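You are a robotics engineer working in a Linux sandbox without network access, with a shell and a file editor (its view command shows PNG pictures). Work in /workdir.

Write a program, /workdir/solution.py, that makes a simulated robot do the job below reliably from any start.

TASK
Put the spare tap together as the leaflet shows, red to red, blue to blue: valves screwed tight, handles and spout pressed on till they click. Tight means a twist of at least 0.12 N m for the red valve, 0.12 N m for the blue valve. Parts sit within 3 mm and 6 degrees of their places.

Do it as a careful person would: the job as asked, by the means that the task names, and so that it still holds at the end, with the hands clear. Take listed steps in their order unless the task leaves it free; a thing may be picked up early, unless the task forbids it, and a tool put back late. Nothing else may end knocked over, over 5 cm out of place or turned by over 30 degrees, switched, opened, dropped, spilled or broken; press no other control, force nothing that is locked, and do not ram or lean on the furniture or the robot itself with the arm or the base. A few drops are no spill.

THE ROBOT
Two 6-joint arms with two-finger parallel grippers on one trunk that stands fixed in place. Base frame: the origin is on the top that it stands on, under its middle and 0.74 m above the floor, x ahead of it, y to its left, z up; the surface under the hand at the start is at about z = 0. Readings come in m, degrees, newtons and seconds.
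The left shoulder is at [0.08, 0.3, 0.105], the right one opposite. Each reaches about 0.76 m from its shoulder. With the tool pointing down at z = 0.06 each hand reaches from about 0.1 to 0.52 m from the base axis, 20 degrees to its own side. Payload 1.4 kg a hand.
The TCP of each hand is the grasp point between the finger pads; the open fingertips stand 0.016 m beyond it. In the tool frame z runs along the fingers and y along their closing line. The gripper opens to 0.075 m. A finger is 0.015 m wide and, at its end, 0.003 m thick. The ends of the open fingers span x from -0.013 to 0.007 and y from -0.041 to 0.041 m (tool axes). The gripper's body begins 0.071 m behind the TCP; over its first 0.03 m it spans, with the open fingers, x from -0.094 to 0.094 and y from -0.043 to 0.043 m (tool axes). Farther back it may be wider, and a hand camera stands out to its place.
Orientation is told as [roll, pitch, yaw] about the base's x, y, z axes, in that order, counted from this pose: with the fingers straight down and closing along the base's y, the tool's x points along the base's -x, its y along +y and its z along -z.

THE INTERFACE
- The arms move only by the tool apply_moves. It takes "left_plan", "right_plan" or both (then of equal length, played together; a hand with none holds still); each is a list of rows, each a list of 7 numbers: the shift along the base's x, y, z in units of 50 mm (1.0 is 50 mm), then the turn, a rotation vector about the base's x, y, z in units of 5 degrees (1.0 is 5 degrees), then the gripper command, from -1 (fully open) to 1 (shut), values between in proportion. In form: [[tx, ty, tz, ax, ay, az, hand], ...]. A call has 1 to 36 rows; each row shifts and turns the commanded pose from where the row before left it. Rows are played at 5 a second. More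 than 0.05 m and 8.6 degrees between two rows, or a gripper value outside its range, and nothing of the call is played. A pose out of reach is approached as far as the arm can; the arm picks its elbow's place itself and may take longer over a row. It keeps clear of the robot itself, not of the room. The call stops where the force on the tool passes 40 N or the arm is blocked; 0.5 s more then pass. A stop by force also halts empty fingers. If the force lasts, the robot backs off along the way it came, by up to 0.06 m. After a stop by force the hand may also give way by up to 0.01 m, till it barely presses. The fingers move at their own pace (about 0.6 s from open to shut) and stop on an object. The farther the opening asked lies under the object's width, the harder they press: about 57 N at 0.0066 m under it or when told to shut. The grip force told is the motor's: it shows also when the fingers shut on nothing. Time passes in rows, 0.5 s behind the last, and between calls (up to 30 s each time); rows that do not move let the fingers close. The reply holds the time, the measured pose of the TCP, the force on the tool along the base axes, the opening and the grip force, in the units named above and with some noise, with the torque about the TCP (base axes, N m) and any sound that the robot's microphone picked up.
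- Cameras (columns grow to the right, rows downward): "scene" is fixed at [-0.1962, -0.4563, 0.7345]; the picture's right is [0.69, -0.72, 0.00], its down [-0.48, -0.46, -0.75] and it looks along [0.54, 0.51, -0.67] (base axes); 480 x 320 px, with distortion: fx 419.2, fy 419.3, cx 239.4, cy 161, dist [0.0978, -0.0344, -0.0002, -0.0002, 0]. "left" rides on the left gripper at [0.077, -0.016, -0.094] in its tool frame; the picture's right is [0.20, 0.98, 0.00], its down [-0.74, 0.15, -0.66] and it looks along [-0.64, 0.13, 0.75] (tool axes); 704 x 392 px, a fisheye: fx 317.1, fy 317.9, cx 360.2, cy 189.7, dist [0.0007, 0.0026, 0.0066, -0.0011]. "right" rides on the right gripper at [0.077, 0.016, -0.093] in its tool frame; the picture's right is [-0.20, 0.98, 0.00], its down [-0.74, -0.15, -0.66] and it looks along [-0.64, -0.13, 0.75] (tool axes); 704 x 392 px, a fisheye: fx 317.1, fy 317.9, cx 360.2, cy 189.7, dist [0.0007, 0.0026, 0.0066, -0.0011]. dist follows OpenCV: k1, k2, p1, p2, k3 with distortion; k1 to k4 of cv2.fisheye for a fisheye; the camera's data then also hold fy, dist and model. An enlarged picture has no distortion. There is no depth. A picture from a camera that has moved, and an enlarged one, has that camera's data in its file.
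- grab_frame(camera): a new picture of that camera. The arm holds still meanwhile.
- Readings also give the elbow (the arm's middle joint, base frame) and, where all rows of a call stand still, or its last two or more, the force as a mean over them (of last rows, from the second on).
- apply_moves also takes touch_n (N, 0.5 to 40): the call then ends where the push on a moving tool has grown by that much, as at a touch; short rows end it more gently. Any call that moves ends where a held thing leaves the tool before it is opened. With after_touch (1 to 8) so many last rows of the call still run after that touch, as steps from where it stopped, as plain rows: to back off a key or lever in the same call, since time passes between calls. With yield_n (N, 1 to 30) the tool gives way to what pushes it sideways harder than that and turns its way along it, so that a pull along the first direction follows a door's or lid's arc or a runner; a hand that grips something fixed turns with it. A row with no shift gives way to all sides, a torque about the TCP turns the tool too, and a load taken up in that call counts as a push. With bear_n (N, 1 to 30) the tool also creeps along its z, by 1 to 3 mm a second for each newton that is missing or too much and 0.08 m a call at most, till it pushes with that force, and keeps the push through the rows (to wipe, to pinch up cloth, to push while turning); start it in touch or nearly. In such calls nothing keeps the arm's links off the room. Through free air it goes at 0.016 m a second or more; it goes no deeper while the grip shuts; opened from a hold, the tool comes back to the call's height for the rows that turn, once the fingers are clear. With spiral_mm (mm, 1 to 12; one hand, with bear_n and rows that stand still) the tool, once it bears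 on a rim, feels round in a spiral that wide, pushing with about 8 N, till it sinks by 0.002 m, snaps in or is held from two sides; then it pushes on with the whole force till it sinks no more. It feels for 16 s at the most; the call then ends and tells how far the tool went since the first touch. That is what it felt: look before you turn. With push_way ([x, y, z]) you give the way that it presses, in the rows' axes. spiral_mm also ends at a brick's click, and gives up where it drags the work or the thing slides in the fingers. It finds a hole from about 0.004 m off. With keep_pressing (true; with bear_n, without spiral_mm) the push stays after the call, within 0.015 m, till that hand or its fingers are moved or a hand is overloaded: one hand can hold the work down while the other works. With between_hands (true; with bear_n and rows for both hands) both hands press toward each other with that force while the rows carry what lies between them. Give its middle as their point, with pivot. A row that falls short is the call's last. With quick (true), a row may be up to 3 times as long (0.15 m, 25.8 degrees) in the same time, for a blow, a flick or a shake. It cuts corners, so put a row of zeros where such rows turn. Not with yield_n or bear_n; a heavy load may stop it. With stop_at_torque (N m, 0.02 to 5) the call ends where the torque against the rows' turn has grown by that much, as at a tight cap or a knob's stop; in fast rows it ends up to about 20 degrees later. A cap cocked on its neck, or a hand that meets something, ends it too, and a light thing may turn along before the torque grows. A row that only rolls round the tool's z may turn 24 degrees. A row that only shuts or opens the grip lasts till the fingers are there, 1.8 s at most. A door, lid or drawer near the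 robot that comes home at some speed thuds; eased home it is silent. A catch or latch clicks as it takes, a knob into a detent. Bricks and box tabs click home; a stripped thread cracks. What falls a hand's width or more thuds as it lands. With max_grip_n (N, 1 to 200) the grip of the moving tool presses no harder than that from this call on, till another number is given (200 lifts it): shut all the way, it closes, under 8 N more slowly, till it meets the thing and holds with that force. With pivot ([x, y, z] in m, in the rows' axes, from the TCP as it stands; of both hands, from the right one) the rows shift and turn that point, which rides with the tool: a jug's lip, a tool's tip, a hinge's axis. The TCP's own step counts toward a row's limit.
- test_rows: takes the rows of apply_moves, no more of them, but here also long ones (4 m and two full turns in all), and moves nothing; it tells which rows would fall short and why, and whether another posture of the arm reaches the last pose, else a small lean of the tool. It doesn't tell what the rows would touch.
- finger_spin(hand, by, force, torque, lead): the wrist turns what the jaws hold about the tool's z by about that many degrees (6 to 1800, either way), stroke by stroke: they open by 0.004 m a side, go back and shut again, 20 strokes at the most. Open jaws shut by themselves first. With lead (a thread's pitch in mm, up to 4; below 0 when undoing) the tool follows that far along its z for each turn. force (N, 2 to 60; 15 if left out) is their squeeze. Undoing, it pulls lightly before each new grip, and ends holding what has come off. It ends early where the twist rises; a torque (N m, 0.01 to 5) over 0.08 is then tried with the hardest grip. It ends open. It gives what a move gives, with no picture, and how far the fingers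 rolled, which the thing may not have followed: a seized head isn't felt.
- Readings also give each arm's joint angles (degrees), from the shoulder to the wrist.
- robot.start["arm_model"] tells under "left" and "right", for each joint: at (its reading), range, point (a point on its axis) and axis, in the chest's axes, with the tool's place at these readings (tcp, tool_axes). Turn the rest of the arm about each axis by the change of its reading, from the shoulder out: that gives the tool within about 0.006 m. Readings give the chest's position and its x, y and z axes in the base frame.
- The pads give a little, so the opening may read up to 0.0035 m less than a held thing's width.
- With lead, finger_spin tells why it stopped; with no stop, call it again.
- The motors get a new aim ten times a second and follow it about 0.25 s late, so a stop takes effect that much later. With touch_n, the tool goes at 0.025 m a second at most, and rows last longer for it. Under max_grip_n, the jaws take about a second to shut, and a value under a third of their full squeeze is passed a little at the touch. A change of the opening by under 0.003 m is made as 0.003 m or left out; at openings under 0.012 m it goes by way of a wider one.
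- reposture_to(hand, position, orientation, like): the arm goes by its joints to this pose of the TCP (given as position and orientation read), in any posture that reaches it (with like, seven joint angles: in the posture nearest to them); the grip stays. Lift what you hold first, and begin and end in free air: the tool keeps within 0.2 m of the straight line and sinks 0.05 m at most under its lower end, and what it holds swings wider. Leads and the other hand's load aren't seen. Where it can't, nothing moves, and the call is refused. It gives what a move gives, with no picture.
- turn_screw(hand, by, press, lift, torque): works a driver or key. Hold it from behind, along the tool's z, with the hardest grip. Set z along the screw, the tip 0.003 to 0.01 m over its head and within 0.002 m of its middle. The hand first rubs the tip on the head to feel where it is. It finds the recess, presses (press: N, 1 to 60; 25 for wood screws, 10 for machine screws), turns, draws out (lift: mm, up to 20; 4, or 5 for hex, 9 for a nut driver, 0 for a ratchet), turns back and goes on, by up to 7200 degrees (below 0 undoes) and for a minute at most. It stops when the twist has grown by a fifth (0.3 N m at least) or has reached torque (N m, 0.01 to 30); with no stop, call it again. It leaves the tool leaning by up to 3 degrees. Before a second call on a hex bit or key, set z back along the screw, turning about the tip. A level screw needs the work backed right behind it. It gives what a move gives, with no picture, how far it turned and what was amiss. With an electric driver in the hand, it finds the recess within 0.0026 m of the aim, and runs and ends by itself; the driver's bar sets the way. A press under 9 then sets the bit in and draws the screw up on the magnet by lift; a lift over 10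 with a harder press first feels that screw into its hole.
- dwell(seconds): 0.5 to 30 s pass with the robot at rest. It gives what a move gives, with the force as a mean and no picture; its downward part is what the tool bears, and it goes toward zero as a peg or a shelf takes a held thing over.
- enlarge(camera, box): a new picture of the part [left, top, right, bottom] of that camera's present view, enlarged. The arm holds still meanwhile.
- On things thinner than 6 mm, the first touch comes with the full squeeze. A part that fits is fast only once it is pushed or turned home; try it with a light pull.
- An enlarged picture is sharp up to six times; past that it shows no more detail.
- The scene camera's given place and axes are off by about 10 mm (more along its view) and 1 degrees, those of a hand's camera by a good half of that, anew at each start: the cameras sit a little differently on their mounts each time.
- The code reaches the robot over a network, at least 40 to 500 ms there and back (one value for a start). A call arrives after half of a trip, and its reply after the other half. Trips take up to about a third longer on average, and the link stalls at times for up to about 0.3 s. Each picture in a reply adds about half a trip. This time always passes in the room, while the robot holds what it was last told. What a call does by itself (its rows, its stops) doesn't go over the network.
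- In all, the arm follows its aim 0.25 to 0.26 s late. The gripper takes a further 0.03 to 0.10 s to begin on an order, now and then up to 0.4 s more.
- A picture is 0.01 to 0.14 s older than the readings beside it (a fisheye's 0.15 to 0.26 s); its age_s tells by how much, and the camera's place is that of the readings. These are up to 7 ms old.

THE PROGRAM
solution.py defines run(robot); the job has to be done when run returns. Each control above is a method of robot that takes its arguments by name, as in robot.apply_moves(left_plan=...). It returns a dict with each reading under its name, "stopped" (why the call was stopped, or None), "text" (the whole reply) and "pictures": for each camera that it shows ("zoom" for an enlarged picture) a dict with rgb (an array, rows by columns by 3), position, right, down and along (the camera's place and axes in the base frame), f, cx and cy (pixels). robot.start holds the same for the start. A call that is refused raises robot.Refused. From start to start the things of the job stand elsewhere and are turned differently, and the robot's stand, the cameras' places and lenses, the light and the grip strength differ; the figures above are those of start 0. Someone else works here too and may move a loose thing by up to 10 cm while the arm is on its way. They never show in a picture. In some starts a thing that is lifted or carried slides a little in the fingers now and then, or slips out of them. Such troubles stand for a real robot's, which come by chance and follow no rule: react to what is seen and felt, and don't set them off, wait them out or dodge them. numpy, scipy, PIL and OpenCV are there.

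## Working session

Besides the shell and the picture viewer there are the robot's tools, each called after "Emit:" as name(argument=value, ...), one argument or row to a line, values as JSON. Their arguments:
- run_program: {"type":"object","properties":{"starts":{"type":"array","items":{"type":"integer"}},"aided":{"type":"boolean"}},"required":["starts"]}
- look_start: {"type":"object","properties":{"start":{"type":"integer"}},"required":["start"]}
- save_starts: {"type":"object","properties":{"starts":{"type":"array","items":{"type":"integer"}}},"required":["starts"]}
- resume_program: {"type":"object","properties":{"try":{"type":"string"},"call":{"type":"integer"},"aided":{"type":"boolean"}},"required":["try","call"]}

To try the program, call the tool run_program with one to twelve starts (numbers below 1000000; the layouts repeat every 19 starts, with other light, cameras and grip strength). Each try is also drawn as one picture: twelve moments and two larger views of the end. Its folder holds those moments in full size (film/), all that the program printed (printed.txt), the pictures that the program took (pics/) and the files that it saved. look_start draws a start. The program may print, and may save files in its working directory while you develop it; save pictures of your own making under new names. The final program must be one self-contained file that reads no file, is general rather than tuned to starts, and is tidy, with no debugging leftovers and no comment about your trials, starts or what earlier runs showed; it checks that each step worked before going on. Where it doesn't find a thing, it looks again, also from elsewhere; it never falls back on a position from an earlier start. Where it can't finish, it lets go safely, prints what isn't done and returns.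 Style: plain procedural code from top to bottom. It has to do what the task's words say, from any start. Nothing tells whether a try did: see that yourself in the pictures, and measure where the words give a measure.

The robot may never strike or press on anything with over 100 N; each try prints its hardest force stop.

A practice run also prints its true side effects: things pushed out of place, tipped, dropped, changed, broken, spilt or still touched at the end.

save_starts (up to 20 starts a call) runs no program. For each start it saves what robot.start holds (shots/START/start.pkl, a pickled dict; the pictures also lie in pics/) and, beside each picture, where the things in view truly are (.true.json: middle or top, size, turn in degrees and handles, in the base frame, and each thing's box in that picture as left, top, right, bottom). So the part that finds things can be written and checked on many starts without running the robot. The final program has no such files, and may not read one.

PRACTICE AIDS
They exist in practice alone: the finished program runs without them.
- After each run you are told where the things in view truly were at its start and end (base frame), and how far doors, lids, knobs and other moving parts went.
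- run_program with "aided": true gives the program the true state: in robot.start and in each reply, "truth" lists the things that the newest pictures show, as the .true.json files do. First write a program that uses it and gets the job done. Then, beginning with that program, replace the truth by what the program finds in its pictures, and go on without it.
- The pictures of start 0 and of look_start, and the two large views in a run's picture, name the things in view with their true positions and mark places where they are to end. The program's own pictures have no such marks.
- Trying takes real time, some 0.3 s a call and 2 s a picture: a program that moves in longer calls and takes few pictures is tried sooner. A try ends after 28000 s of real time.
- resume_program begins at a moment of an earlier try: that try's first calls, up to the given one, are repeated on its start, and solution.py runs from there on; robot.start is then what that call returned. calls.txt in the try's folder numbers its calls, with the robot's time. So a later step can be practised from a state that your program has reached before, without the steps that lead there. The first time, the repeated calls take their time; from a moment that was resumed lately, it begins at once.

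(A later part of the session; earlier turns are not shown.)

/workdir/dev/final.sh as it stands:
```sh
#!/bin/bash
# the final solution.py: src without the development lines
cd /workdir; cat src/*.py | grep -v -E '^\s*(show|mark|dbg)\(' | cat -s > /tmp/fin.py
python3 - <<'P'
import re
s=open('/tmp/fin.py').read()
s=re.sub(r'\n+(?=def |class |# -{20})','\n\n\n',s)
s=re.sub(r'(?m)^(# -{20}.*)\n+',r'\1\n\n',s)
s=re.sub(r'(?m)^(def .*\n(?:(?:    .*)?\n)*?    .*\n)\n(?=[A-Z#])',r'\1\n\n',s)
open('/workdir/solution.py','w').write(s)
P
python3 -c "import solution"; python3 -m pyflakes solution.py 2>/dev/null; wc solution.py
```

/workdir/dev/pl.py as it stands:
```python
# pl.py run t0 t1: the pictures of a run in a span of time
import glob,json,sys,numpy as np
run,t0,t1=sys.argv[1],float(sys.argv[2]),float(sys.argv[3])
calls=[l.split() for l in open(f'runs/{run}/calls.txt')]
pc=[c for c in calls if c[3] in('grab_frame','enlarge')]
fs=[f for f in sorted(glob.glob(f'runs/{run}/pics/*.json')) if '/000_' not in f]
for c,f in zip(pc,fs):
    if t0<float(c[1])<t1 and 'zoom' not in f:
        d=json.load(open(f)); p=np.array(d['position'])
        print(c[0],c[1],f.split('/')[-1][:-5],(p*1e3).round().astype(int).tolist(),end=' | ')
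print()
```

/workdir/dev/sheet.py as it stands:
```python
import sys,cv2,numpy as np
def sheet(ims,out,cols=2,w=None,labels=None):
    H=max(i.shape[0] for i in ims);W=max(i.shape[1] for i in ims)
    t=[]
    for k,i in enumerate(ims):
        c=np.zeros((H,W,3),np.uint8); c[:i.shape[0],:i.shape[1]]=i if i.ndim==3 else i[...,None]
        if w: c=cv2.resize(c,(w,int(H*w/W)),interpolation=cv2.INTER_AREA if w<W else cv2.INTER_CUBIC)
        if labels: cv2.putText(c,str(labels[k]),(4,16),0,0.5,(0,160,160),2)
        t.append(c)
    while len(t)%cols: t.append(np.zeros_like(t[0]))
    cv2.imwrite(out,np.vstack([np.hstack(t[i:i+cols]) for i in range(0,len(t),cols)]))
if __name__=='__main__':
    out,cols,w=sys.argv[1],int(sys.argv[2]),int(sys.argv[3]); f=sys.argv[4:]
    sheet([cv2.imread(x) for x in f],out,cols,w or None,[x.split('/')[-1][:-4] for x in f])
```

```bash
cd /workdir; for s in 85 57 62 74; do echo == $s; grep -E "^(seat .*(shroud|handle|spout)|!!)" runs/060_start$s/log.txt | cut -c1-110 | sed -E 's/ +/ /g'; grep -c "home? .* False" runs/060_start$s/log.txt; done
```

```text
== 85
!! blue valve: the right hand met something
!! blue valve: the right arm was stopped on its way: stopped in row 4 (right hand): the held thing left the to
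seat red shroud [-0.59 0.33 -0.16 0.83 0.44 0. ]
seat red shroud [-0.41 0.88 0.19 1.04 -0.16 -0. ]
seat red shroud [-0.22 -0.85 -0.3 -0.13 -0.33 -0. ]
seat blue shroud [-0.52 0.46 -0.28 0.21 -0.67 0. ]
seat blue shroud [ 0.04 0.86 -0.54 0.5 0.21 0. ]
seat blue shroud [-0.03 0.15 -1.09 0.14 0.43 -0. ]
!! blue shroud: it doesn't sit right yet
seat blue shroud [-1.53 -0.48 -0.54 1.14 -1.73 0. ]
!! red handle: the red handle has slipped from the fingers
seat red handle [ 0.2 -0.82 -0.07 0.41 -0.09 0.4 ]
seat red handle [-0.2 -1.27 0.82 -0.03 -0.28 -0.08]
seat red handle [-0.32 -0.09 0.39 0.38 0.28 0.45]
seat blue handle [-0.83 -1.35 0.03 1.35 -1.38 0.13]
seat blue handle [-0.83 -0.72 -0.61 0.68 0.27 0.7 ]
seat blue handle [ 0.36 0.93 -0.59 0.09 -0.19 0.35]
seat spout [-1.57 -0.42 0.26 -0.96 0.57 0.43]
seat spout [-0.15 -1.25 0.02 -0.06 0.86 -0.29]
seat spout [-0.37 0.46 3.25 -0.17 0.6 -0. ]
!! DONE 7
0
== 57
!! red valve: the right arm was stopped on its way: stopped in row 5 (right hand): the held thing left the too
seat red shroud [-2.31 0.01 0.01 0.44 -1.7 0. ]
seat red shroud [-0.28 1.42 -0.04 0.12 -0.91 -0. ]
seat red shroud [-0.62 1.13 -0.46 0.35 -0.17 0. ]
seat blue shroud [-0.37 0.96 -0.92 -0.05 -1.13 -0. ]
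seat blue shroud [ 1.11 0.59 -0.4 -0.36 -0.1 -0. ]
seat blue shroud [ 2.42 1.83 0.23 0.88 -2.85 0. ]
!! blue shroud: it doesn't sit right yet
seat blue shroud [-0.12 1.13 -0.09 -0.09 -0.18 0. ]
seat red handle [ 1.38 0.28 0.67 -0.43 0.2 0.17]
seat red handle [-0.27 0.28 0.45 0.22 0.57 0.08]
seat red handle [ 0.23 0.36 -2.14 0.03 -1.3 0.03]
seat blue handle [-1.41 0.88 -0.08 -1. -1.29 -0.08]
seat blue handle [-0.07 -0.72 0.55 -0.34 -0.02 0.18]
seat blue handle [-0.61 -0.4 -0.29 -0.97 0.22 -0.2 ]
seat spout [-1.2 -0.6 0.74 -0.54 0.41 -0.07]
seat spout [ 0.01 1.76 1.3 -0.36 -0.48 -0.24]
seat spout [ 3.6 -2.73 0.34 -0.7 -1.77 -0.49]
!! DONE 7
0
== 62
seat red shroud [ 0.66 0.46 0.05 0.64 0.93 -0. ]
seat red shroud [ 0.29 0.01 0.08 -0.05 0.18 0. ]
seat red shroud [ 0.04 -0.45 -1.38 -0.01 0.63 0. ]
seat blue shroud [-0.11 -0.13 -0.77 0.2 -0.84 -0. ]
seat blue shroud [ 0.67 -0.41 -0.86 -0.24 -0.21 0. ]
seat blue shroud [ 0.86 -0.28 -0.96 1.33 -0.26 -0. ]
!! blue shroud: it doesn't sit right yet
seat blue shroud [ 0.27 0.32 -0.48 -0.09 -0.06 0. ]
seat red handle [-0.16 -0.13 0.57 0.53 1.49 0.18]
seat red handle [-0.3 -0.9 0.71 -0.19 -0.13 0.03]
seat red handle [-1. -0.23 0.18 0.03 0.49 -0.26]
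seat blue handle [-1.73 -0.99 -0.39 0.31 -1.51 -0.52]
seat blue handle [ 0.34 -0.7 0.37 -0.28 0.24 -0.29]
seat blue handle [ 0.57 0.31 -0.16 0.14 -0.42 -0.33]
seat spout [-0.85 -0.7 0.99 -0.22 0.86 -0.43]
seat spout [ 0.56 -1.6 0.13 -1.21 -1.06 -0.45]
seat spout [ 0.06 -1.05 3.12 0.03 -0.11 -0.46]
!! DONE 7
0
== 74
seat red shroud [-0.55 0.35 0.5 -1.52 -0.46 0. ]
seat red shroud [-0.13 1.31 -0.3 0.01 -0.2 -0. ]
seat red shroud [-0.04 1.51 -0.92 -0.02 0.03 0. ]
seat blue shroud [-0.14 0.59 -1.01 -0.44 -0.97 0. ]
seat blue shroud [ 0.68 0.62 -0.53 0.28 0.11 -0. ]
seat blue shroud [ 1.51 0.75 0.02 -0.42 -0.06 0. ]
!! blue shroud: it doesn't sit right yet
seat blue shroud [-0.46 0.8 -0.36 -0.59 0.84 0. ]
seat red handle [ 0.35 -0.6 0.89 -0.03 0.42 0.73]
seat red handle [-1.05 -0.08 0.89 -0.18 0.64 0.43]
seat red handle [ 0.1 -1.3 0.53 0.18 -0.44 0.52]
seat blue handle [1.56 0.83 0.22 0.43 0.26 0.51]
seat blue handle [-0.2 -1.1 0.53 -0.34 0.03 0.5 ]
seat blue handle [-0.74 -1.03 0.48 -0.44 0.14 0.35]
seat spout [-0.65 1.11 3.31 -0.88 0.37 0.21]
seat spout [-4.11 1.19 -2.22 -0.81 -3.05 0.7 ]
seat spout [0.2 0.33 3.72 0.3 0.03 0.22]
!! DONE 7
0
```

```bash
cd /workdir; bash dev/final.sh; python3 dev/unused.py; grep -cE "dbg|show\(|mark\(|SEEN|pickle" solution.py; cp solution.py dev/cand_061.py
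```

```text
  2795  18470 135851 solution.py
unused top ['run']
dups []
0
```

Emit:
run_program(
  starts=[86,87,88,90,93,96,97,101,104,117],
  aided=false,
)

```text
start 86: the program ran to its end; ended at 1114 s after 567 calls; force stops 0; side effects: none; picture: runs/061_start86/film.png
truly, at the start (base frame, m): valve shroud middle [0.448, 0.256, 0.014], turned 39.0 degrees; valve shroud middle [0.469, 0.335, 0.014], turned 179.0 degrees; red valve middle [0.262, -0.09, 0.013], turned 93.0 degrees; red cross handle middle [0.135, 0.522, 0.014], turned -121.0 degrees; blue valve middle [0.415, -0.125, 0.013], turned 77.0 degrees; blue cross handle middle [0.378, 0.366, 0.014], turned -91.0 degrees; swan spout middle [0.397, 0.069, 0.089], turned -104.0 degrees; tap leaflet middle [0.608, 0.138, 0.133], turned -89.0 degrees; valve holder middle [0.435, -0.013, 0.014], turned -100.0 degrees; filter spout middle [0.387, 0.648, 0.085], turned -30.0 degrees; spout holder middle [0.36, 0.68, 0.013], turned -90.0 degrees; hose connector middle [0.32, 0.68, 0.036], turned -90.0 degrees; flow knob middle [0.23, 0.68, 0.011], turned -90.0 degrees
truly, at the end (base frame, m): valve shroud middle [0.29, 0.258, 0.09], turned 12.0 degrees; valve shroud middle [0.29, 0.103, 0.09], turned 89.0 degrees; red cross handle middle [0.29, 0.258, 0.12], turned -179.0 degrees; blue cross handle middle [0.29, 0.102, 0.12], turned -90.0 degrees; swan spout middle [0.241, 0.18, 0.145], turned -90.0 degrees; filter spout middle [0.387, 0.648, 0.085], turned -30.0 degrees; hose connector middle [0.32, 0.68, 0.036], turned -90.0 degrees; flow knob middle [0.23, 0.68, 0.011], turned -90.0 degrees; spout holder middle [0.36, 0.68, 0.013], turned -90.0 degrees
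red valve: the right arm was stopped on its way: stopped in row 8 (right hand): the held thing left the tool; the commanded pose is now the measured one
red valve: the left arm was stopped on its way: stopped in row 22 (left hand): the held thing left the tool; the commanded pose is now the measured one
the tap is put together

start 87: the program ran to its end; ended at 940 s after 505 calls; force stops 0; side effects: none; picture: runs/061_start87/film.png
truly, at the start (base frame, m): valve shroud middle [0.467, 0.36, 0.014], turned -2.0 degrees; valve shroud middle [0.147, 0.29, 0.014], turned 104.0 degrees; red valve middle [0.453, -0.039, 0.013], turned 111.0 degrees; red cross handle middle [0.406, 0.21, 0.014], turned -48.0 degrees; blue valve middle [0.34, -0.335, 0.011], turned -62.0 degrees; blue cross handle middle [0.273, 0.279, 0.014], turned -108.0 degrees; swan spout middle [0.274, -0.099, 0.089], turned -99.0 degrees; valve holder middle [0.319, -0.176, 0.014], turned -95.0 degrees; filter spout middle [0.387, 0.548, 0.085], turned -30.0 degrees; tap leaflet middle [0.608, 0.092, 0.133], turned -87.0 degrees; spout holder middle [0.36, 0.58, 0.013], turned -90.0 degrees; hose connector middle [0.32, 0.58, 0.036], turned -90.0 degrees; flow knob middle [0.23, 0.58, 0.011], turned -90.0 degrees; filter housing middle [0.425, 0.685, 0.051], turned -90.0 degrees; filter housing middle [0.33, 0.685, 0.051], turned -90.0 degrees; filter housing middle [0.235, 0.685, 0.051], turned -90.0 degrees
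truly, at the end (base frame, m): valve shroud middle [0.289, 0.158, 0.09], turned 7.0 degrees; valve shroud middle [0.29, 0.003, 0.09], turned 106.0 degrees; red cross handle middle [0.29, 0.158, 0.12], turned -90.0 degrees; blue cross handle middle [0.29, 0.002, 0.12], turned -180.0 degrees; swan spout middle [0.241, 0.079, 0.145], turned -89.0 degrees; filter spout middle [0.387, 0.548, 0.085], turned -30.0 degrees; hose connector middle [0.32, 0.58, 0.036], turned -90.0 degrees; flow knob middle [0.23, 0.58, 0.011], turned -90.0 degrees; spout holder middle [0.36, 0.58, 0.013], turned -90.0 degrees; filter housing middle [0.235, 0.685, 0.051], turned -90.0 degrees; valve holder middle [0.319, -0.175, 0.014], turned -94.0 degrees; filter housing middle [0.33, 0.685, 0.051], turned -90.0 degrees; filter housing middle [0.425, 0.685, 0.051], turned -90.0 degrees
red shroud: the red shroud isn't where it was
the tap is put together

start 88: the program ran to its end; ended at 890 s after 464 calls; force stops 0; side effects: none; picture: runs/061_start88/film.png
truly, at the start (base frame, m): valve shroud middle [0.185, 0.18, 0.014], turned -124.0 degrees; valve shroud middle [0.238, 0.391, 0.014], turned -12.0 degrees; red valve middle [0.292, -0.236, 0.013], turned -96.0 degrees; red cross handle middle [0.359, 0.479, 0.014], turned 2.0 degrees; blue valve middle [0.383, 0.052, 0.011], turned -180.0 degrees; blue cross handle middle [0.365, 0.394, 0.014], turned 92.0 degrees; swan spout middle [0.321, -0.053, 0.089], turned -90.0 degrees; valve holder middle [0.377, -0.123, 0.014], turned -86.0 degrees; flow knob middle [0.23, 0.68, 0.011], turned -90.0 degrees; hose connector middle [0.32, 0.68, 0.036], turned -90.0 degrees; spout holder middle [0.36, 0.68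, 0.013], turned -90.0 degrees; filter housing middle [0.235, 0.785, 0.051], turned -90.0 degrees; filter housing middle [0.33, 0.785, 0.051], turned -90.0 degrees; filter housing middle [0.425, 0.785, 0.051], turned -90.0 degrees
truly, at the end (base frame, m): valve shroud middle [0.29, 0.103, 0.09], turned -137.0 degrees; valve shroud middle [0.29, 0.259, 0.09], turned 93.0 degrees; red cross handle middle [0.29, 0.258, 0.12], turned -90.0 degrees; blue cross handle middle [0.29, 0.102, 0.12], turned 90.0 degrees; swan spout middle [0.241, 0.18, 0.145], turned -90.0 degrees; filter spout middle [0.387, 0.648, 0.085], turned -30.0 degrees; hose connector middle [0.32, 0.68, 0.036], turned -90.0 degrees; flow knob middle [0.23, 0.68, 0.011], turned -90.0 degrees; spout holder middle [0.36, 0.68, 0.013], turned -90.0 degrees; valve holder middle [0.377, -0.123, 0.014], turned -86.0 degrees
the tap is put together

start 90: the program ran to its end; ended at 1102 s after 579 calls; force stops 0; side effects: none; picture: runs/061_start90/film.png
truly, at the start (base frame, m): valve shroud middle [0.189, 0.146, 0.014], turned 34.0 degrees; valve shroud middle [0.216, 0.492, 0.014], turned 92.0 degrees; red valve middle [0.405, -0.178, 0.013], turned 175.0 degrees; red cross handle middle [0.421, 0.254, 0.014], turned 89.0 degrees; blue valve middle [0.406, -0.034, 0.012], turned -159.0 degrees; blue cross handle middle [0.191, 0.404, 0.014], turned 14.0 degrees; swan spout middle [0.292, -0.014, 0.089], turned -78.0 degrees; valve holder middle [0.362, -0.071, 0.014], turned -74.0 degrees; tap leaflet middle [0.59, 0.086, 0.133], turned -89.0 degrees; filter spout middle [0.387, 0.648, 0.085], turned -30.0 degrees; hose connector middle [0.32, 0.68, 0.036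], turned -90.0 degrees; spout holder middle [0.36, 0.68, 0.013], turned -90.0 degrees
truly, at the end (base frame, m): valve shroud middle [0.29, 0.258, 0.09], turned 65.0 degrees; valve shroud middle [0.29, 0.103, 0.09], turned -57.0 degrees; red cross handle middle [0.29, 0.258, 0.12], turned 90.0 degrees; blue cross handle middle [0.29, 0.102, 0.12], turned 0.0 degrees; swan spout middle [0.241, 0.18, 0.145], turned -90.0 degrees; filter spout middle [0.387, 0.648, 0.085], turned -30.0 degrees; hose connector middle [0.32, 0.68, 0.036], turned -90.0 degrees; flow knob middle [0.23, 0.68, 0.011], turned -90.0 degrees; spout holder middle [0.36, 0.68, 0.013], turned -90.0 degrees
the tap is put together

start 93: the program ran to its end; ended at 1133 s after 541 calls; force stops 0; side effects: none; picture: runs/061_start93/film.png
truly, at the start (base frame, m): valve shroud middle [0.336, 0.085, 0.014], turned 82.0 degrees; valve shroud middle [0.324, 0.331, 0.014], turned -171.0 degrees; red valve middle [0.365, 0.013, 0.013], turned 32.0 degrees; red cross handle middle [0.357, 0.203, 0.014], turned 115.0 degrees; blue valve middle [0.254, -0.231, 0.011], turned -17.0 degrees; blue cross handle middle [0.214, 0.295, 0.014], turned 154.0 degrees; swan spout middle [0.31, -0.071, 0.089], turned -89.0 degrees; valve holder middle [0.367, -0.14, 0.014], turned -85.0 degrees; filter spout middle [0.337, 0.548, 0.085], turned -30.0 degrees; tap leaflet middle [0.553, 0.059, 0.133], turned -89.0 degrees; spout holder middle [0.31, 0.58, 0.013], turned -90.0 degrees; hose connector middle [0.27, 0.58, 0.036], turned -90.0 degrees; filter housing middle [0.375, 0.685, 0.051], turned -90.0 degrees; filter housing middle [0.28, 0.685, 0.051], turned -90.0 degrees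; filter housing middle [0.185, 0.685, 0.051], turned -90.0 degrees
truly, at the end (base frame, m): valve shroud middle [0.241, 0.158, 0.09], turned 100.0 degrees; valve shroud middle [0.241, 0.002, 0.09], turned -111.0 degrees; red cross handle middle [0.24, 0.158, 0.12], turned 0.0 degrees; blue cross handle middle [0.24, 0.002, 0.12], turned -180.0 degrees; swan spout middle [0.191, 0.08, 0.145], turned -90.0 degrees; filter spout middle [0.337, 0.548, 0.085], turned -30.0 degrees; hose connector middle [0.27, 0.58, 0.036], turned -90.0 degrees; flow knob middle [0.18, 0.58, 0.011], turned -90.0 degrees; spout holder middle [0.31, 0.58, 0.013], turned -90.0 degrees; filter housing middle [0.185, 0.685, 0.051], turned -90.0 degrees; filter housing middle [0.28, 0.685, 0.051], turned -90.0 degrees; filter housing middle [0.375, 0.685, 0.051], turned -90.0 degrees; valve holder middle [0.368, -0.14, 0.014], turned -85.0 degrees
red shroud: the red shroud isn't where it was
the tap is put together

start 96: the program ran to its end; ended at 847 s after 475 calls; force stops 0; side effects: none; picture: runs/061_start96/film.png
truly, at the start (base frame, m): valve shroud middle [0.229, 0.424, 0.014], turned 11.0 degrees; red valve middle [0.389, -0.229, 0.013], turned 84.0 degrees; red cross handle middle [0.071, 0.148, 0.014], turned -144.0 degrees; blue valve middle [0.228, -0.217, 0.011], turned -5.0 degrees; blue cross handle middle [0.3, 0.31, 0.014], turned -42.0 degrees; swan spout middle [0.234, -0.157, 0.089], turned -88.0 degrees; valve holder middle [0.293, -0.225, 0.014], turned -84.0 degrees; filter spout middle [0.337, 0.498, 0.085], turned -30.0 degrees; spout holder middle [0.31, 0.53, 0.013], turned -90.0 degrees; hose connector middle [0.27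, 0.53, 0.036], turned -90.0 degrees; tap leaflet middle [0.539, 0.025, 0.133], turned -90.0 degrees; flow knob middle [0.18, 0.53, 0.011], turned -90.0 degrees; filter housing middle [0.375, 0.635, 0.051], turned -90.0 degrees; filter housing middle [0.28, 0.635, 0.051], turned -90.0 degrees; filter housing middle [0.185, 0.635, 0.051], turned -90.0 degrees
truly, at the end (base frame, m): valve shroud middle [0.241, -0.048, 0.09], turned 14.0 degrees; valve shroud middle [0.24, 0.108, 0.09], turned -63.0 degrees; red cross handle middle [0.24, 0.108, 0.12], turned 180.0 degrees; blue cross handle middle [0.24, -0.048, 0.12], turned -180.0 degrees; swan spout middle [0.191, 0.03, 0.145], turned -90.0 degrees; filter spout middle [0.337, 0.498, 0.085], turned -30.0 degrees; hose connector middle [0.27, 0.53, 0.036], turned -90.0 degrees; spout holder middle [0.31, 0.53, 0.013], turned -90.0 degrees; flow knob middle [0.18, 0.53, 0.011], turned -90.0 degrees; valve holder middle [0.294, -0.225, 0.014], turned -84.0 degrees; filter housing middle [0.28, 0.635, 0.051], turned -90.0 degrees; filter housing middle [0.185, 0.635, 0.051], turned -90.0 degrees; filter housing middle [0.375, 0.635, 0.051], turned -90.0 degrees
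the tap is put together

start 97: the program ran to its end; ended at 1922 s after 758 calls; force stops 0; side effects: none; picture: runs/061_start97/film.png
truly, at the start (base frame, m): valve shroud middle [0.375, 0.337, 0.014], turned -39.0 degrees; valve shroud middle [0.325, 0.504, 0.014], turned 102.0 degrees; red valve middle [0.414, 0.195, 0.013], turned 89.0 degrees; red cross handle middle [0.415, 0.526, 0.014], turned 137.0 degrees; blue valve middle [0.224, 0.302, 0.011], turned 145.0 degrees; blue cross handle middle [0.109, 0.44, 0.014], turned -137.0 degrees; swan spout middle [0.267, 0.066, 0.089], turned -82.0 degrees; flow knob middle [0.23, 0.78, 0.011], turned -90.0 degrees; hose connector middle [0.32, 0.78, 0.036], turned -90.0 degrees; filter spout middle [0.387, 0.748, 0.085], turned -30.0 degrees; valve holder middle [0.333, 0.005, 0.014], turned -78.0 degrees; spout holder middle [0.36, 0.78, 0.013], turned -90.0 degrees; filter housing middle [0.235, 0.885, 0.051], turned -90.0 degrees; filter housing middle [0.33, 0.885, 0.051], turned -90.0 degrees; filter housing middle [0.425, 0.885, 0.051], turned -90.0 degrees
truly, at the end (base frame, m): valve shroud middle [0.289, 0.358, 0.09], turned -100.0 degrees; valve shroud middle [0.289, 0.202, 0.09], turned 115.0 degrees; red cross handle middle [0.29, 0.358, 0.12], turned 89.0 degrees; blue cross handle middle [0.29, 0.202, 0.12], turned 90.0 degrees; swan spout middle [0.241, 0.28, 0.145], turned -89.0 degrees
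red shroud: the red shroud has slipped from the fingers
blue handle: the blue handle isn't where it was
spout: the spout can't be put there as it is held
spout: the spout isn't where it was
the tap is put together

start 101: the program ran to its end; ended at 1357 s after 552 calls; force stops 0; side effects: none; picture: runs/061_start101/film.png
truly, at the start (base frame, m): valve shroud middle [0.263, 0.348, 0.014], turned -27.0 degrees; red valve middle [0.16, -0.214, 0.013], turned 73.0 degrees; red cross handle middle [0.343, 0.241, 0.014], turned 26.0 degrees; blue valve middle [0.399, -0.21, 0.013], turned 164.0 degrees; blue cross handle middle [0.353, 0.114, 0.014], turned 30.0 degrees; swan spout middle [0.175, -0.112, 0.089], turned -101.0 degrees; valve holder middle [0.217, -0.191, 0.014], turned -97.0 degrees; tap leaflet middle [0.564, 0.097, 0.133], turned -90.0 degrees; filter spout middle [0.337, 0.598, 0.085], turned -30.0 degrees; spout holder middle [0.31, 0.63, 0.013], turned -90.0 degrees; hose connector middle [0.27, 0.63, 0.036], turned -90.0 degrees; flow knob middle [0.18, 0.63, 0.011], turned -90.0 degrees; filter housing middle [0.375, 0.735, 0.051], turned -90.0 degrees
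truly, at the end (base frame, m): valve shroud middle [0.24, 0.208, 0.09], turned -26.0 degrees; valve shroud middle [0.24, 0.051, 0.09], turned 141.0 degrees; red cross handle middle [0.24, 0.208, 0.12], turned 1.0 degrees; blue cross handle middle [0.24, 0.052, 0.12], turned -90.0 degrees; swan spout middle [0.191, 0.13, 0.145], turned -91.0 degrees; filter spout middle [0.337, 0.598, 0.085], turned -30.0 degrees; hose connector middle [0.27, 0.63, 0.036], turned -90.0 degrees; valve holder middle [0.213, -0.189, 0.014], turned -100.0 degrees; spout holder middle [0.31, 0.63, 0.013], turned -90.0 degrees; flow knob middle [0.18, 0.63, 0.011], turned -90.0 degrees; filter housing middle [0.28, 0.735, 0.051], turned -90.0 degrees; filter housing middle [0.185, 0.735, 0.051], turned -90.0 degrees; filter housing middle [0.375, 0.735, 0.051], turned -90.0 degrees
the tap is put together

start 104: the program ran to its end; ended at 967 s after 519 calls; force stops 0; side effects: none; picture: runs/061_start104/film.png
truly, at the start (base frame, m): valve shroud middle [0.127, 0.172, 0.014], turned -59.0 degrees; valve shroud middle [0.24, 0.461, 0.014], turned -158.0 degrees; red valve middle [0.399, 0.042, 0.013], turned 109.0 degrees; red cross handle middle [0.37, 0.281, 0.014], turned -6.0 degrees; blue valve middle [0.339, -0.241, 0.013], turned 152.0 degrees; blue cross handle middle [0.364, 0.174, 0.014], turned 99.0 degrees; swan spout middle [0.148, -0.049, 0.089], turned -65.0 degrees; tap leaflet middle [0.548, 0.18, 0.133], turned -90.0 degrees; valve holder middle [0.228, -0.088, 0.014], turned -61.0 degrees; filter spout middle [0.337, 0.648, 0.085], turned -30.0 degrees; spout holder middle [0.31, 0.68, 0.013], turned -90.0 degrees; hose connector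 middle [0.27, 0.68, 0.036], turned -90.0 degrees
truly, at the end (base frame, m): valve shroud middle [0.24, 0.259, 0.09], turned -54.0 degrees; valve shroud middle [0.241, 0.102, 0.09], turned -156.0 degrees; red cross handle middle [0.24, 0.258, 0.12], turned 1.0 degrees; blue cross handle middle [0.24, 0.102, 0.12], turned 1.0 degrees; swan spout middle [0.191, 0.18, 0.145], turned -89.0 degrees; filter spout middle [0.337, 0.648, 0.085], turned -30.0 degrees; hose connector middle [0.27, 0.68, 0.036], turned -90.0 degrees; tap leaflet middle [0.548, 0.18, 0.133], turned -90.0 degrees; spout holder middle [0.31, 0.68, 0.013], turned -90.0 degrees; flow knob middle [0.18, 0.68, 0.011], turned -90.0 degrees; valve holder middle [0.228, -0.088, 0.014], turned -61.0 degrees
blue valve: the right hand met something
the tap is put together

start 117: the program ran to its end; ended at 1082 s after 562 calls; force stops 0; side effects: none; picture: runs/061_start117/film.png
truly, at the start (base frame, m): valve shroud middle [0.192, 0.127, 0.014], turned 67.0 degrees; valve shroud middle [0.111, -0.036, 0.014], turned 20.0 degrees; red valve middle [0.187, -0.737, 0.011], turned -68.0 degrees; red cross handle middle [0.1, 0.119, 0.014], turned -46.0 degrees; blue valve middle [0.421, -0.242, 0.013], turned -97.0 degrees; blue cross handle middle [0.355, 0.08, 0.014], turned -10.0 degrees; swan spout middle [0.291, -0.357, 0.025], turned -34.0 degrees; filter spout middle [0.387, 0.348, 0.085], turned -30.0 degrees; hose connector middle [0.32, 0.38, 0.036], turned -90.0 degrees; spout holder middle [0.36, 0.38, 0.013], turned -90.0 degrees; valve holder middle [0.236, -0.415, 0.1], turned 10.0 degrees; flow knob middle [0.23, 0.38, 0.011], turned -90.0 degrees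; tap leaflet middle [0.574, -0.103, 0.133], turned -90.0 degrees; filter housing middle [0.425, 0.485, 0.051], turned -90.0 degrees; filter housing middle [0.33, 0.485, 0.051], turned -90.0 degrees; filter housing middle [0.235, 0.485, 0.051], turned -90.0 degrees
truly, at the end (base frame, m): valve shroud middle [0.29, -0.043, 0.09], turned 40.0 degrees; valve shroud middle [0.289, -0.198, 0.09], turned -112.0 degrees; red cross handle middle [0.29, -0.042, 0.12], turned -91.0 degrees; blue cross handle middle [0.29, -0.198, 0.12], turned 0.0 degrees; swan spout middle [0.241, -0.119, 0.145], turned -91.0 degrees; valve holder middle [0.216, -0.427, 0.1], turned 13.0 degrees; filter spout middle [0.387, 0.348, 0.085], turned -30.0 degrees; filter housing middle [0.235, 0.485, 0.051], turned -90.0 degrees; spout holder middle [0.36, 0.38, 0.013], turned -90.0 degrees
the tap is put together
```

```bash
cd /workdir && cmp solution.py dev/cand_061.py && echo same; ls runs | grep 061; ls runs/061_start97; cat runs/061_start97/printed.txt | head -80
```

```text
same
061_start101
061_start104
061_start117
061_start86
061_start87
061_start88
061_start90
061_start93
061_start96
061_start97
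calls.txt
film
film.png
pics
printed.txt
solution.py
red shroud: the red shroud has slipped from the fingers
blue handle: the blue handle isn't where it was
spout: the spout can't be put there as it is held
spout: the spout isn't where it was
the tap is put together
```

View /workdir/runs/061_start97/film.png

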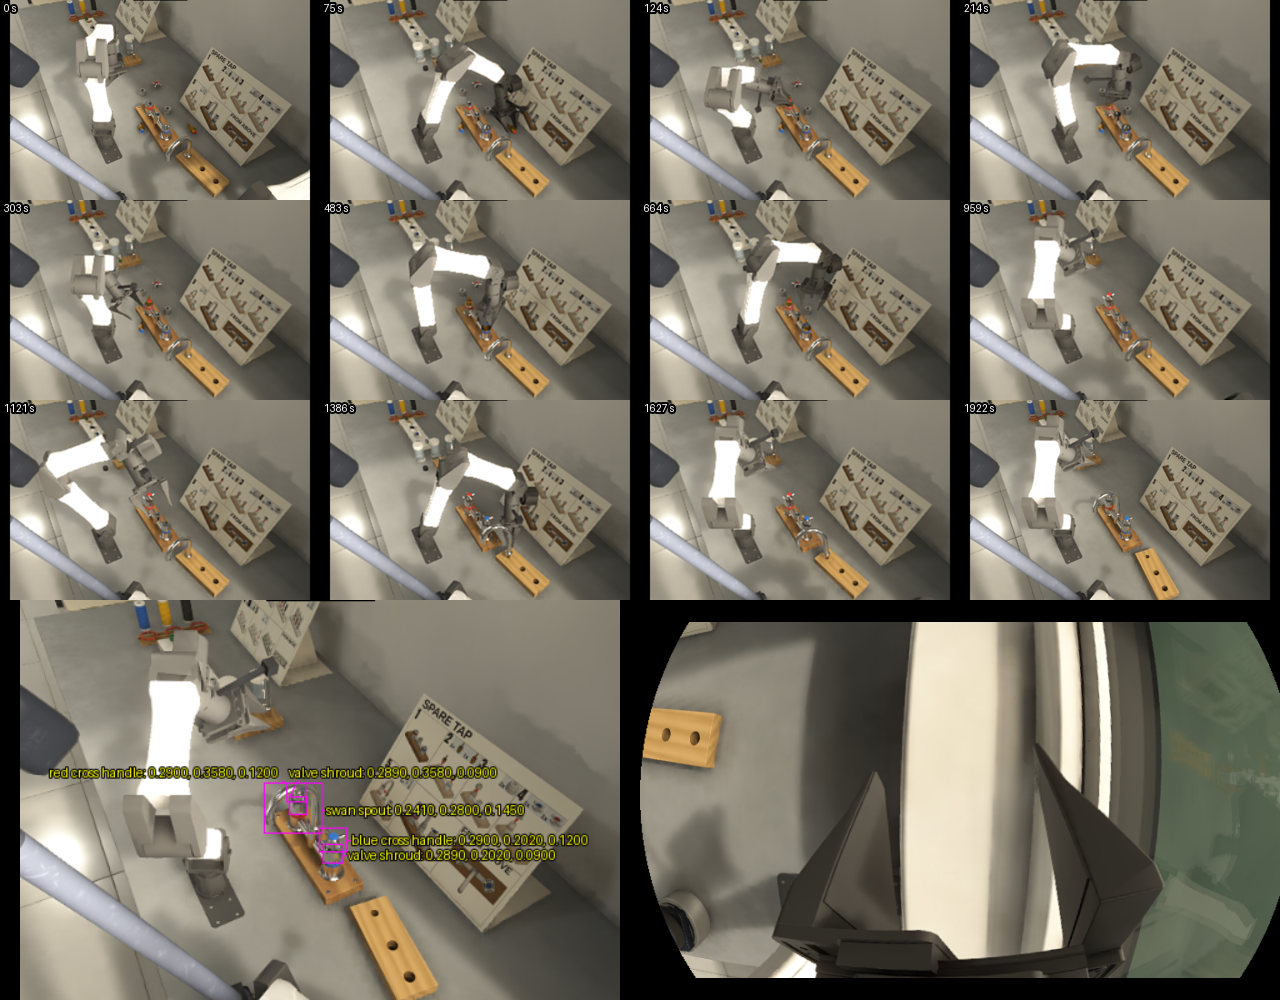

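```bash
cd /workdir && ls runs/061_start97/film; python3 dev/pl.py runs/061_start97 1380 1925 2>&1 | head -120; grep -n -i -E "thud|stop" runs/061_start97/calls.txt | head -20
```

```text
00_0s.png
01_75s.png
02_124s.png
03_214s.png
04_303s.png
05_483s.png
06_664s.png
07_959s.png
08_1121s.png
09_1386s.png
10_1627s.png
11_1922s.png
Traceback (most recent call last):
  File "/workdir/dev/pl.py", line 4, in <module>
    calls=[l.split() for l in open(f'runs/{run}/calls.txt')]
                              ~~~~^^^^^^^^^^^^^^^^^^^^^^^^^
FileNotFoundError: [Errno 2] No such file or directory: 'runs/runs/061_start97/calls.txt'
```

```bash
cd /workdir && for d in runs/061_start*; do echo "== $d"; cat $d/printed.txt; done
```

```text
== runs/061_start101
the tap is put together
== runs/061_start104
blue valve: the right hand met something
the tap is put together
== runs/061_start117
the tap is put together
== runs/061_start86
red valve: the right arm was stopped on its way: stopped in row 8 (right hand): the held thing left the tool; the commanded pose is now the measured one
red valve: the left arm was stopped on its way: stopped in row 22 (left hand): the held thing left the tool; the commanded pose is now the measured one
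the tap is put together
== runs/061_start87
red shroud: the red shroud isn't where it was
the tap is put together
== runs/061_start88
the tap is put together
== runs/061_start90
the tap is put together
== runs/061_start93
red shroud: the red shroud isn't where it was
the tap is put together
== runs/061_start96
the tap is put together
== runs/061_start97
red shroud: the red shroud has slipped from the fingers
blue handle: the blue handle isn't where it was
spout: the spout can't be put there as it is held
spout: the spout isn't where it was
the tap is put together
```

```bash
cd /workdir && python3 dev/pl.py 061_start97 1380 1925 2>&1 | head -100; python3 dev/sheet.py v/a.jpg 2 700 runs/061_start97/film/00_0s.png runs/061_start97/film/09_1386s.png runs/061_start97/film/10_1627s.png runs/061_start97/film/11_1922s.png
```

```text
558 1385.8 613_left [340, 59, 230] | 567 1426.3 623_left [241, 410, 394] | 569 1435.1 625_left [314, 192, 466] | 571 1438.4 627_left [179, 113, 441] | 573 1442.0 629_left [242, 227, 460] | 575 1447.2 631_left [185, 454, 446] | 577 1450.7 633_left [252, 366, 422] | 580 1464.8 637_right [238, -410, 394] | 582 1473.5 639_right [314, -189, 464] | 584 1476.7 641_right [179, -110, 441] | 586 1480.4 643_right [240, -224, 457] | 588 1484.5 645_right [250, -363, 422] | 590 1496.0 647_left [98, 106, 309] | 594 1508.2 651_left [334, 178, 299] | 597 1518.3 654_left [393, 118, 309] | 599 1525.3 656_left [161, -67, 305] | 602 1533.0 659_left [379, -29, 304] | 605 1543.9 663_left [167, 90, 306] | 607 1549.5 665_left [254, 54, 308] | 611 1562.2 669_left [402, 224, 278] | 615 1576.1 673_left [323, 65, 224] | 621 1593.7 679_left [239, 410, 394] | 623 1602.8 681_left [313, 192, 465] | 625 1606.0 683_left [181, 113, 443] | 627 1609.7 685_left [242, 224, 460] | 629 1614.7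 687_left [185, 455, 446] | 631 1618.3 689_left [251, 366, 422] | 634 1632.4 693_right [237, -409, 392] | 636 1641.2 695_right [313, -191, 464] | 638 1644.6 697_right [180, -110, 441] | 640 1648.4 699_right [241, -224, 457] | 642 1652.5 701_right [248, -365, 421] | 644 1665.6 703_right [194, -51, 327] | 649 1688.7 708_left [290, 64, 249] | 654 1697.0 713_left [289, 57, 230] | 661 1708.6 720_left [292, 70, 217] | 667 1722.0 727_left [184, 52, 371] | 672 1741.7 732_left [290, 163, 233] | 676 1747.5 736_left [295, 165, 211] | 681 1754.5 741_left [298, 166, 194] | 689 1783.8 749_right [178, 56, 359] | 694 1803.9 755_left [319, 103, 238] | 697 1807.8 758_left [305, 98, 220] | 702 1814.8 763_left [305, 84, 206] | 711 1830.2 772_left [311, 31, 218] | 719 1842.4 780_left [311, 31, 236] | 721 1845.1 782_left [311, 31, 236] | 724 1852.3 785_left [317, 251, 277] | 728 1857.9 789_left [315, 252, 265] | 732 1863.7 793_left [318, 249, 263] | 735 1867.8 796_left [319, 249, 264] | 738 1872.0 799_left [319, 250, 264] | 741 1876.1 802_left [319, 250, 264] | 745 1884.5 806_left [319, 251, 242] | 756 1912.3 818_right [252, 115, 383] | 
```

View /workdir/v/a.jpg

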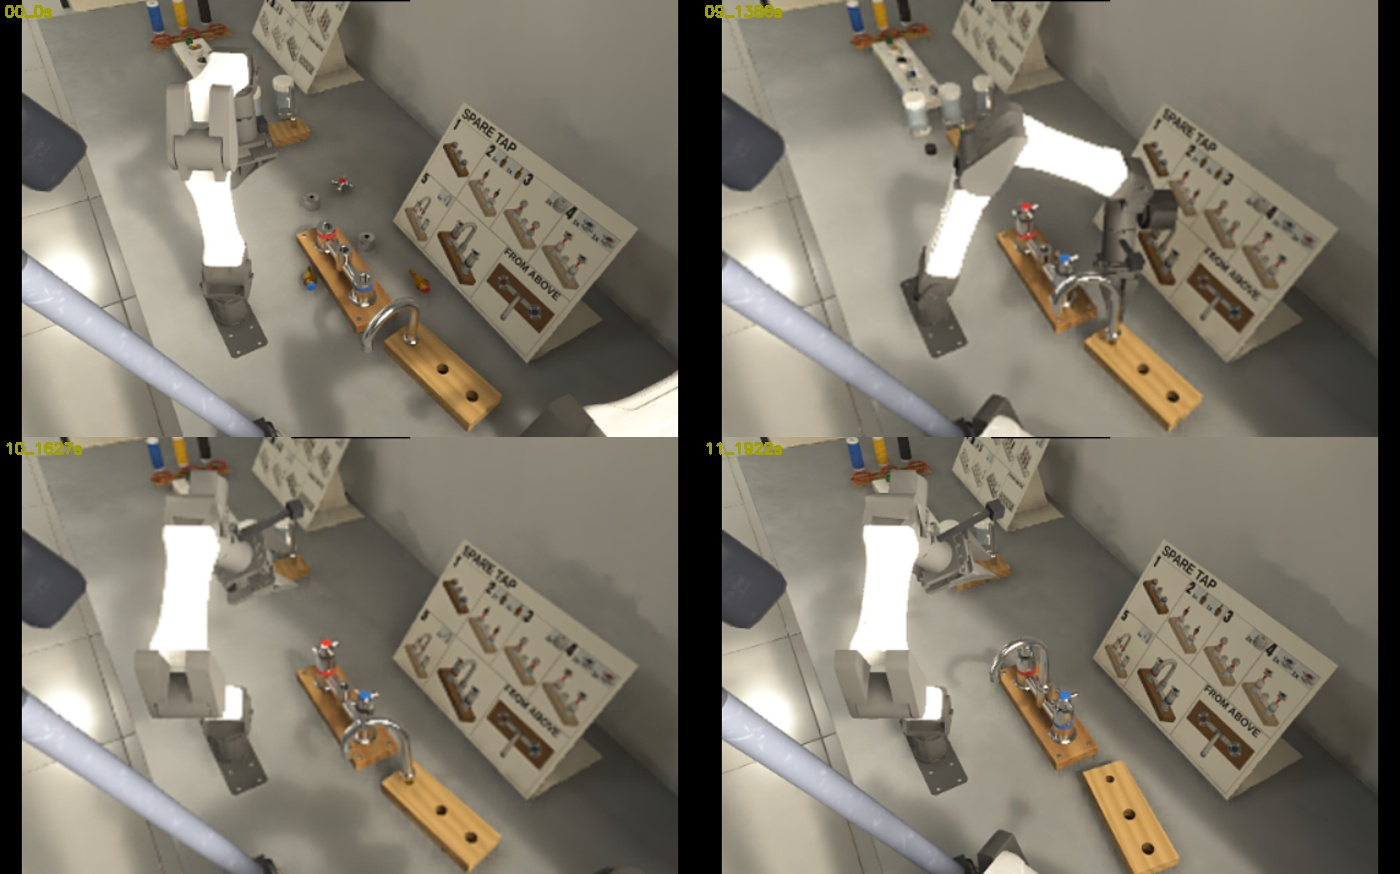

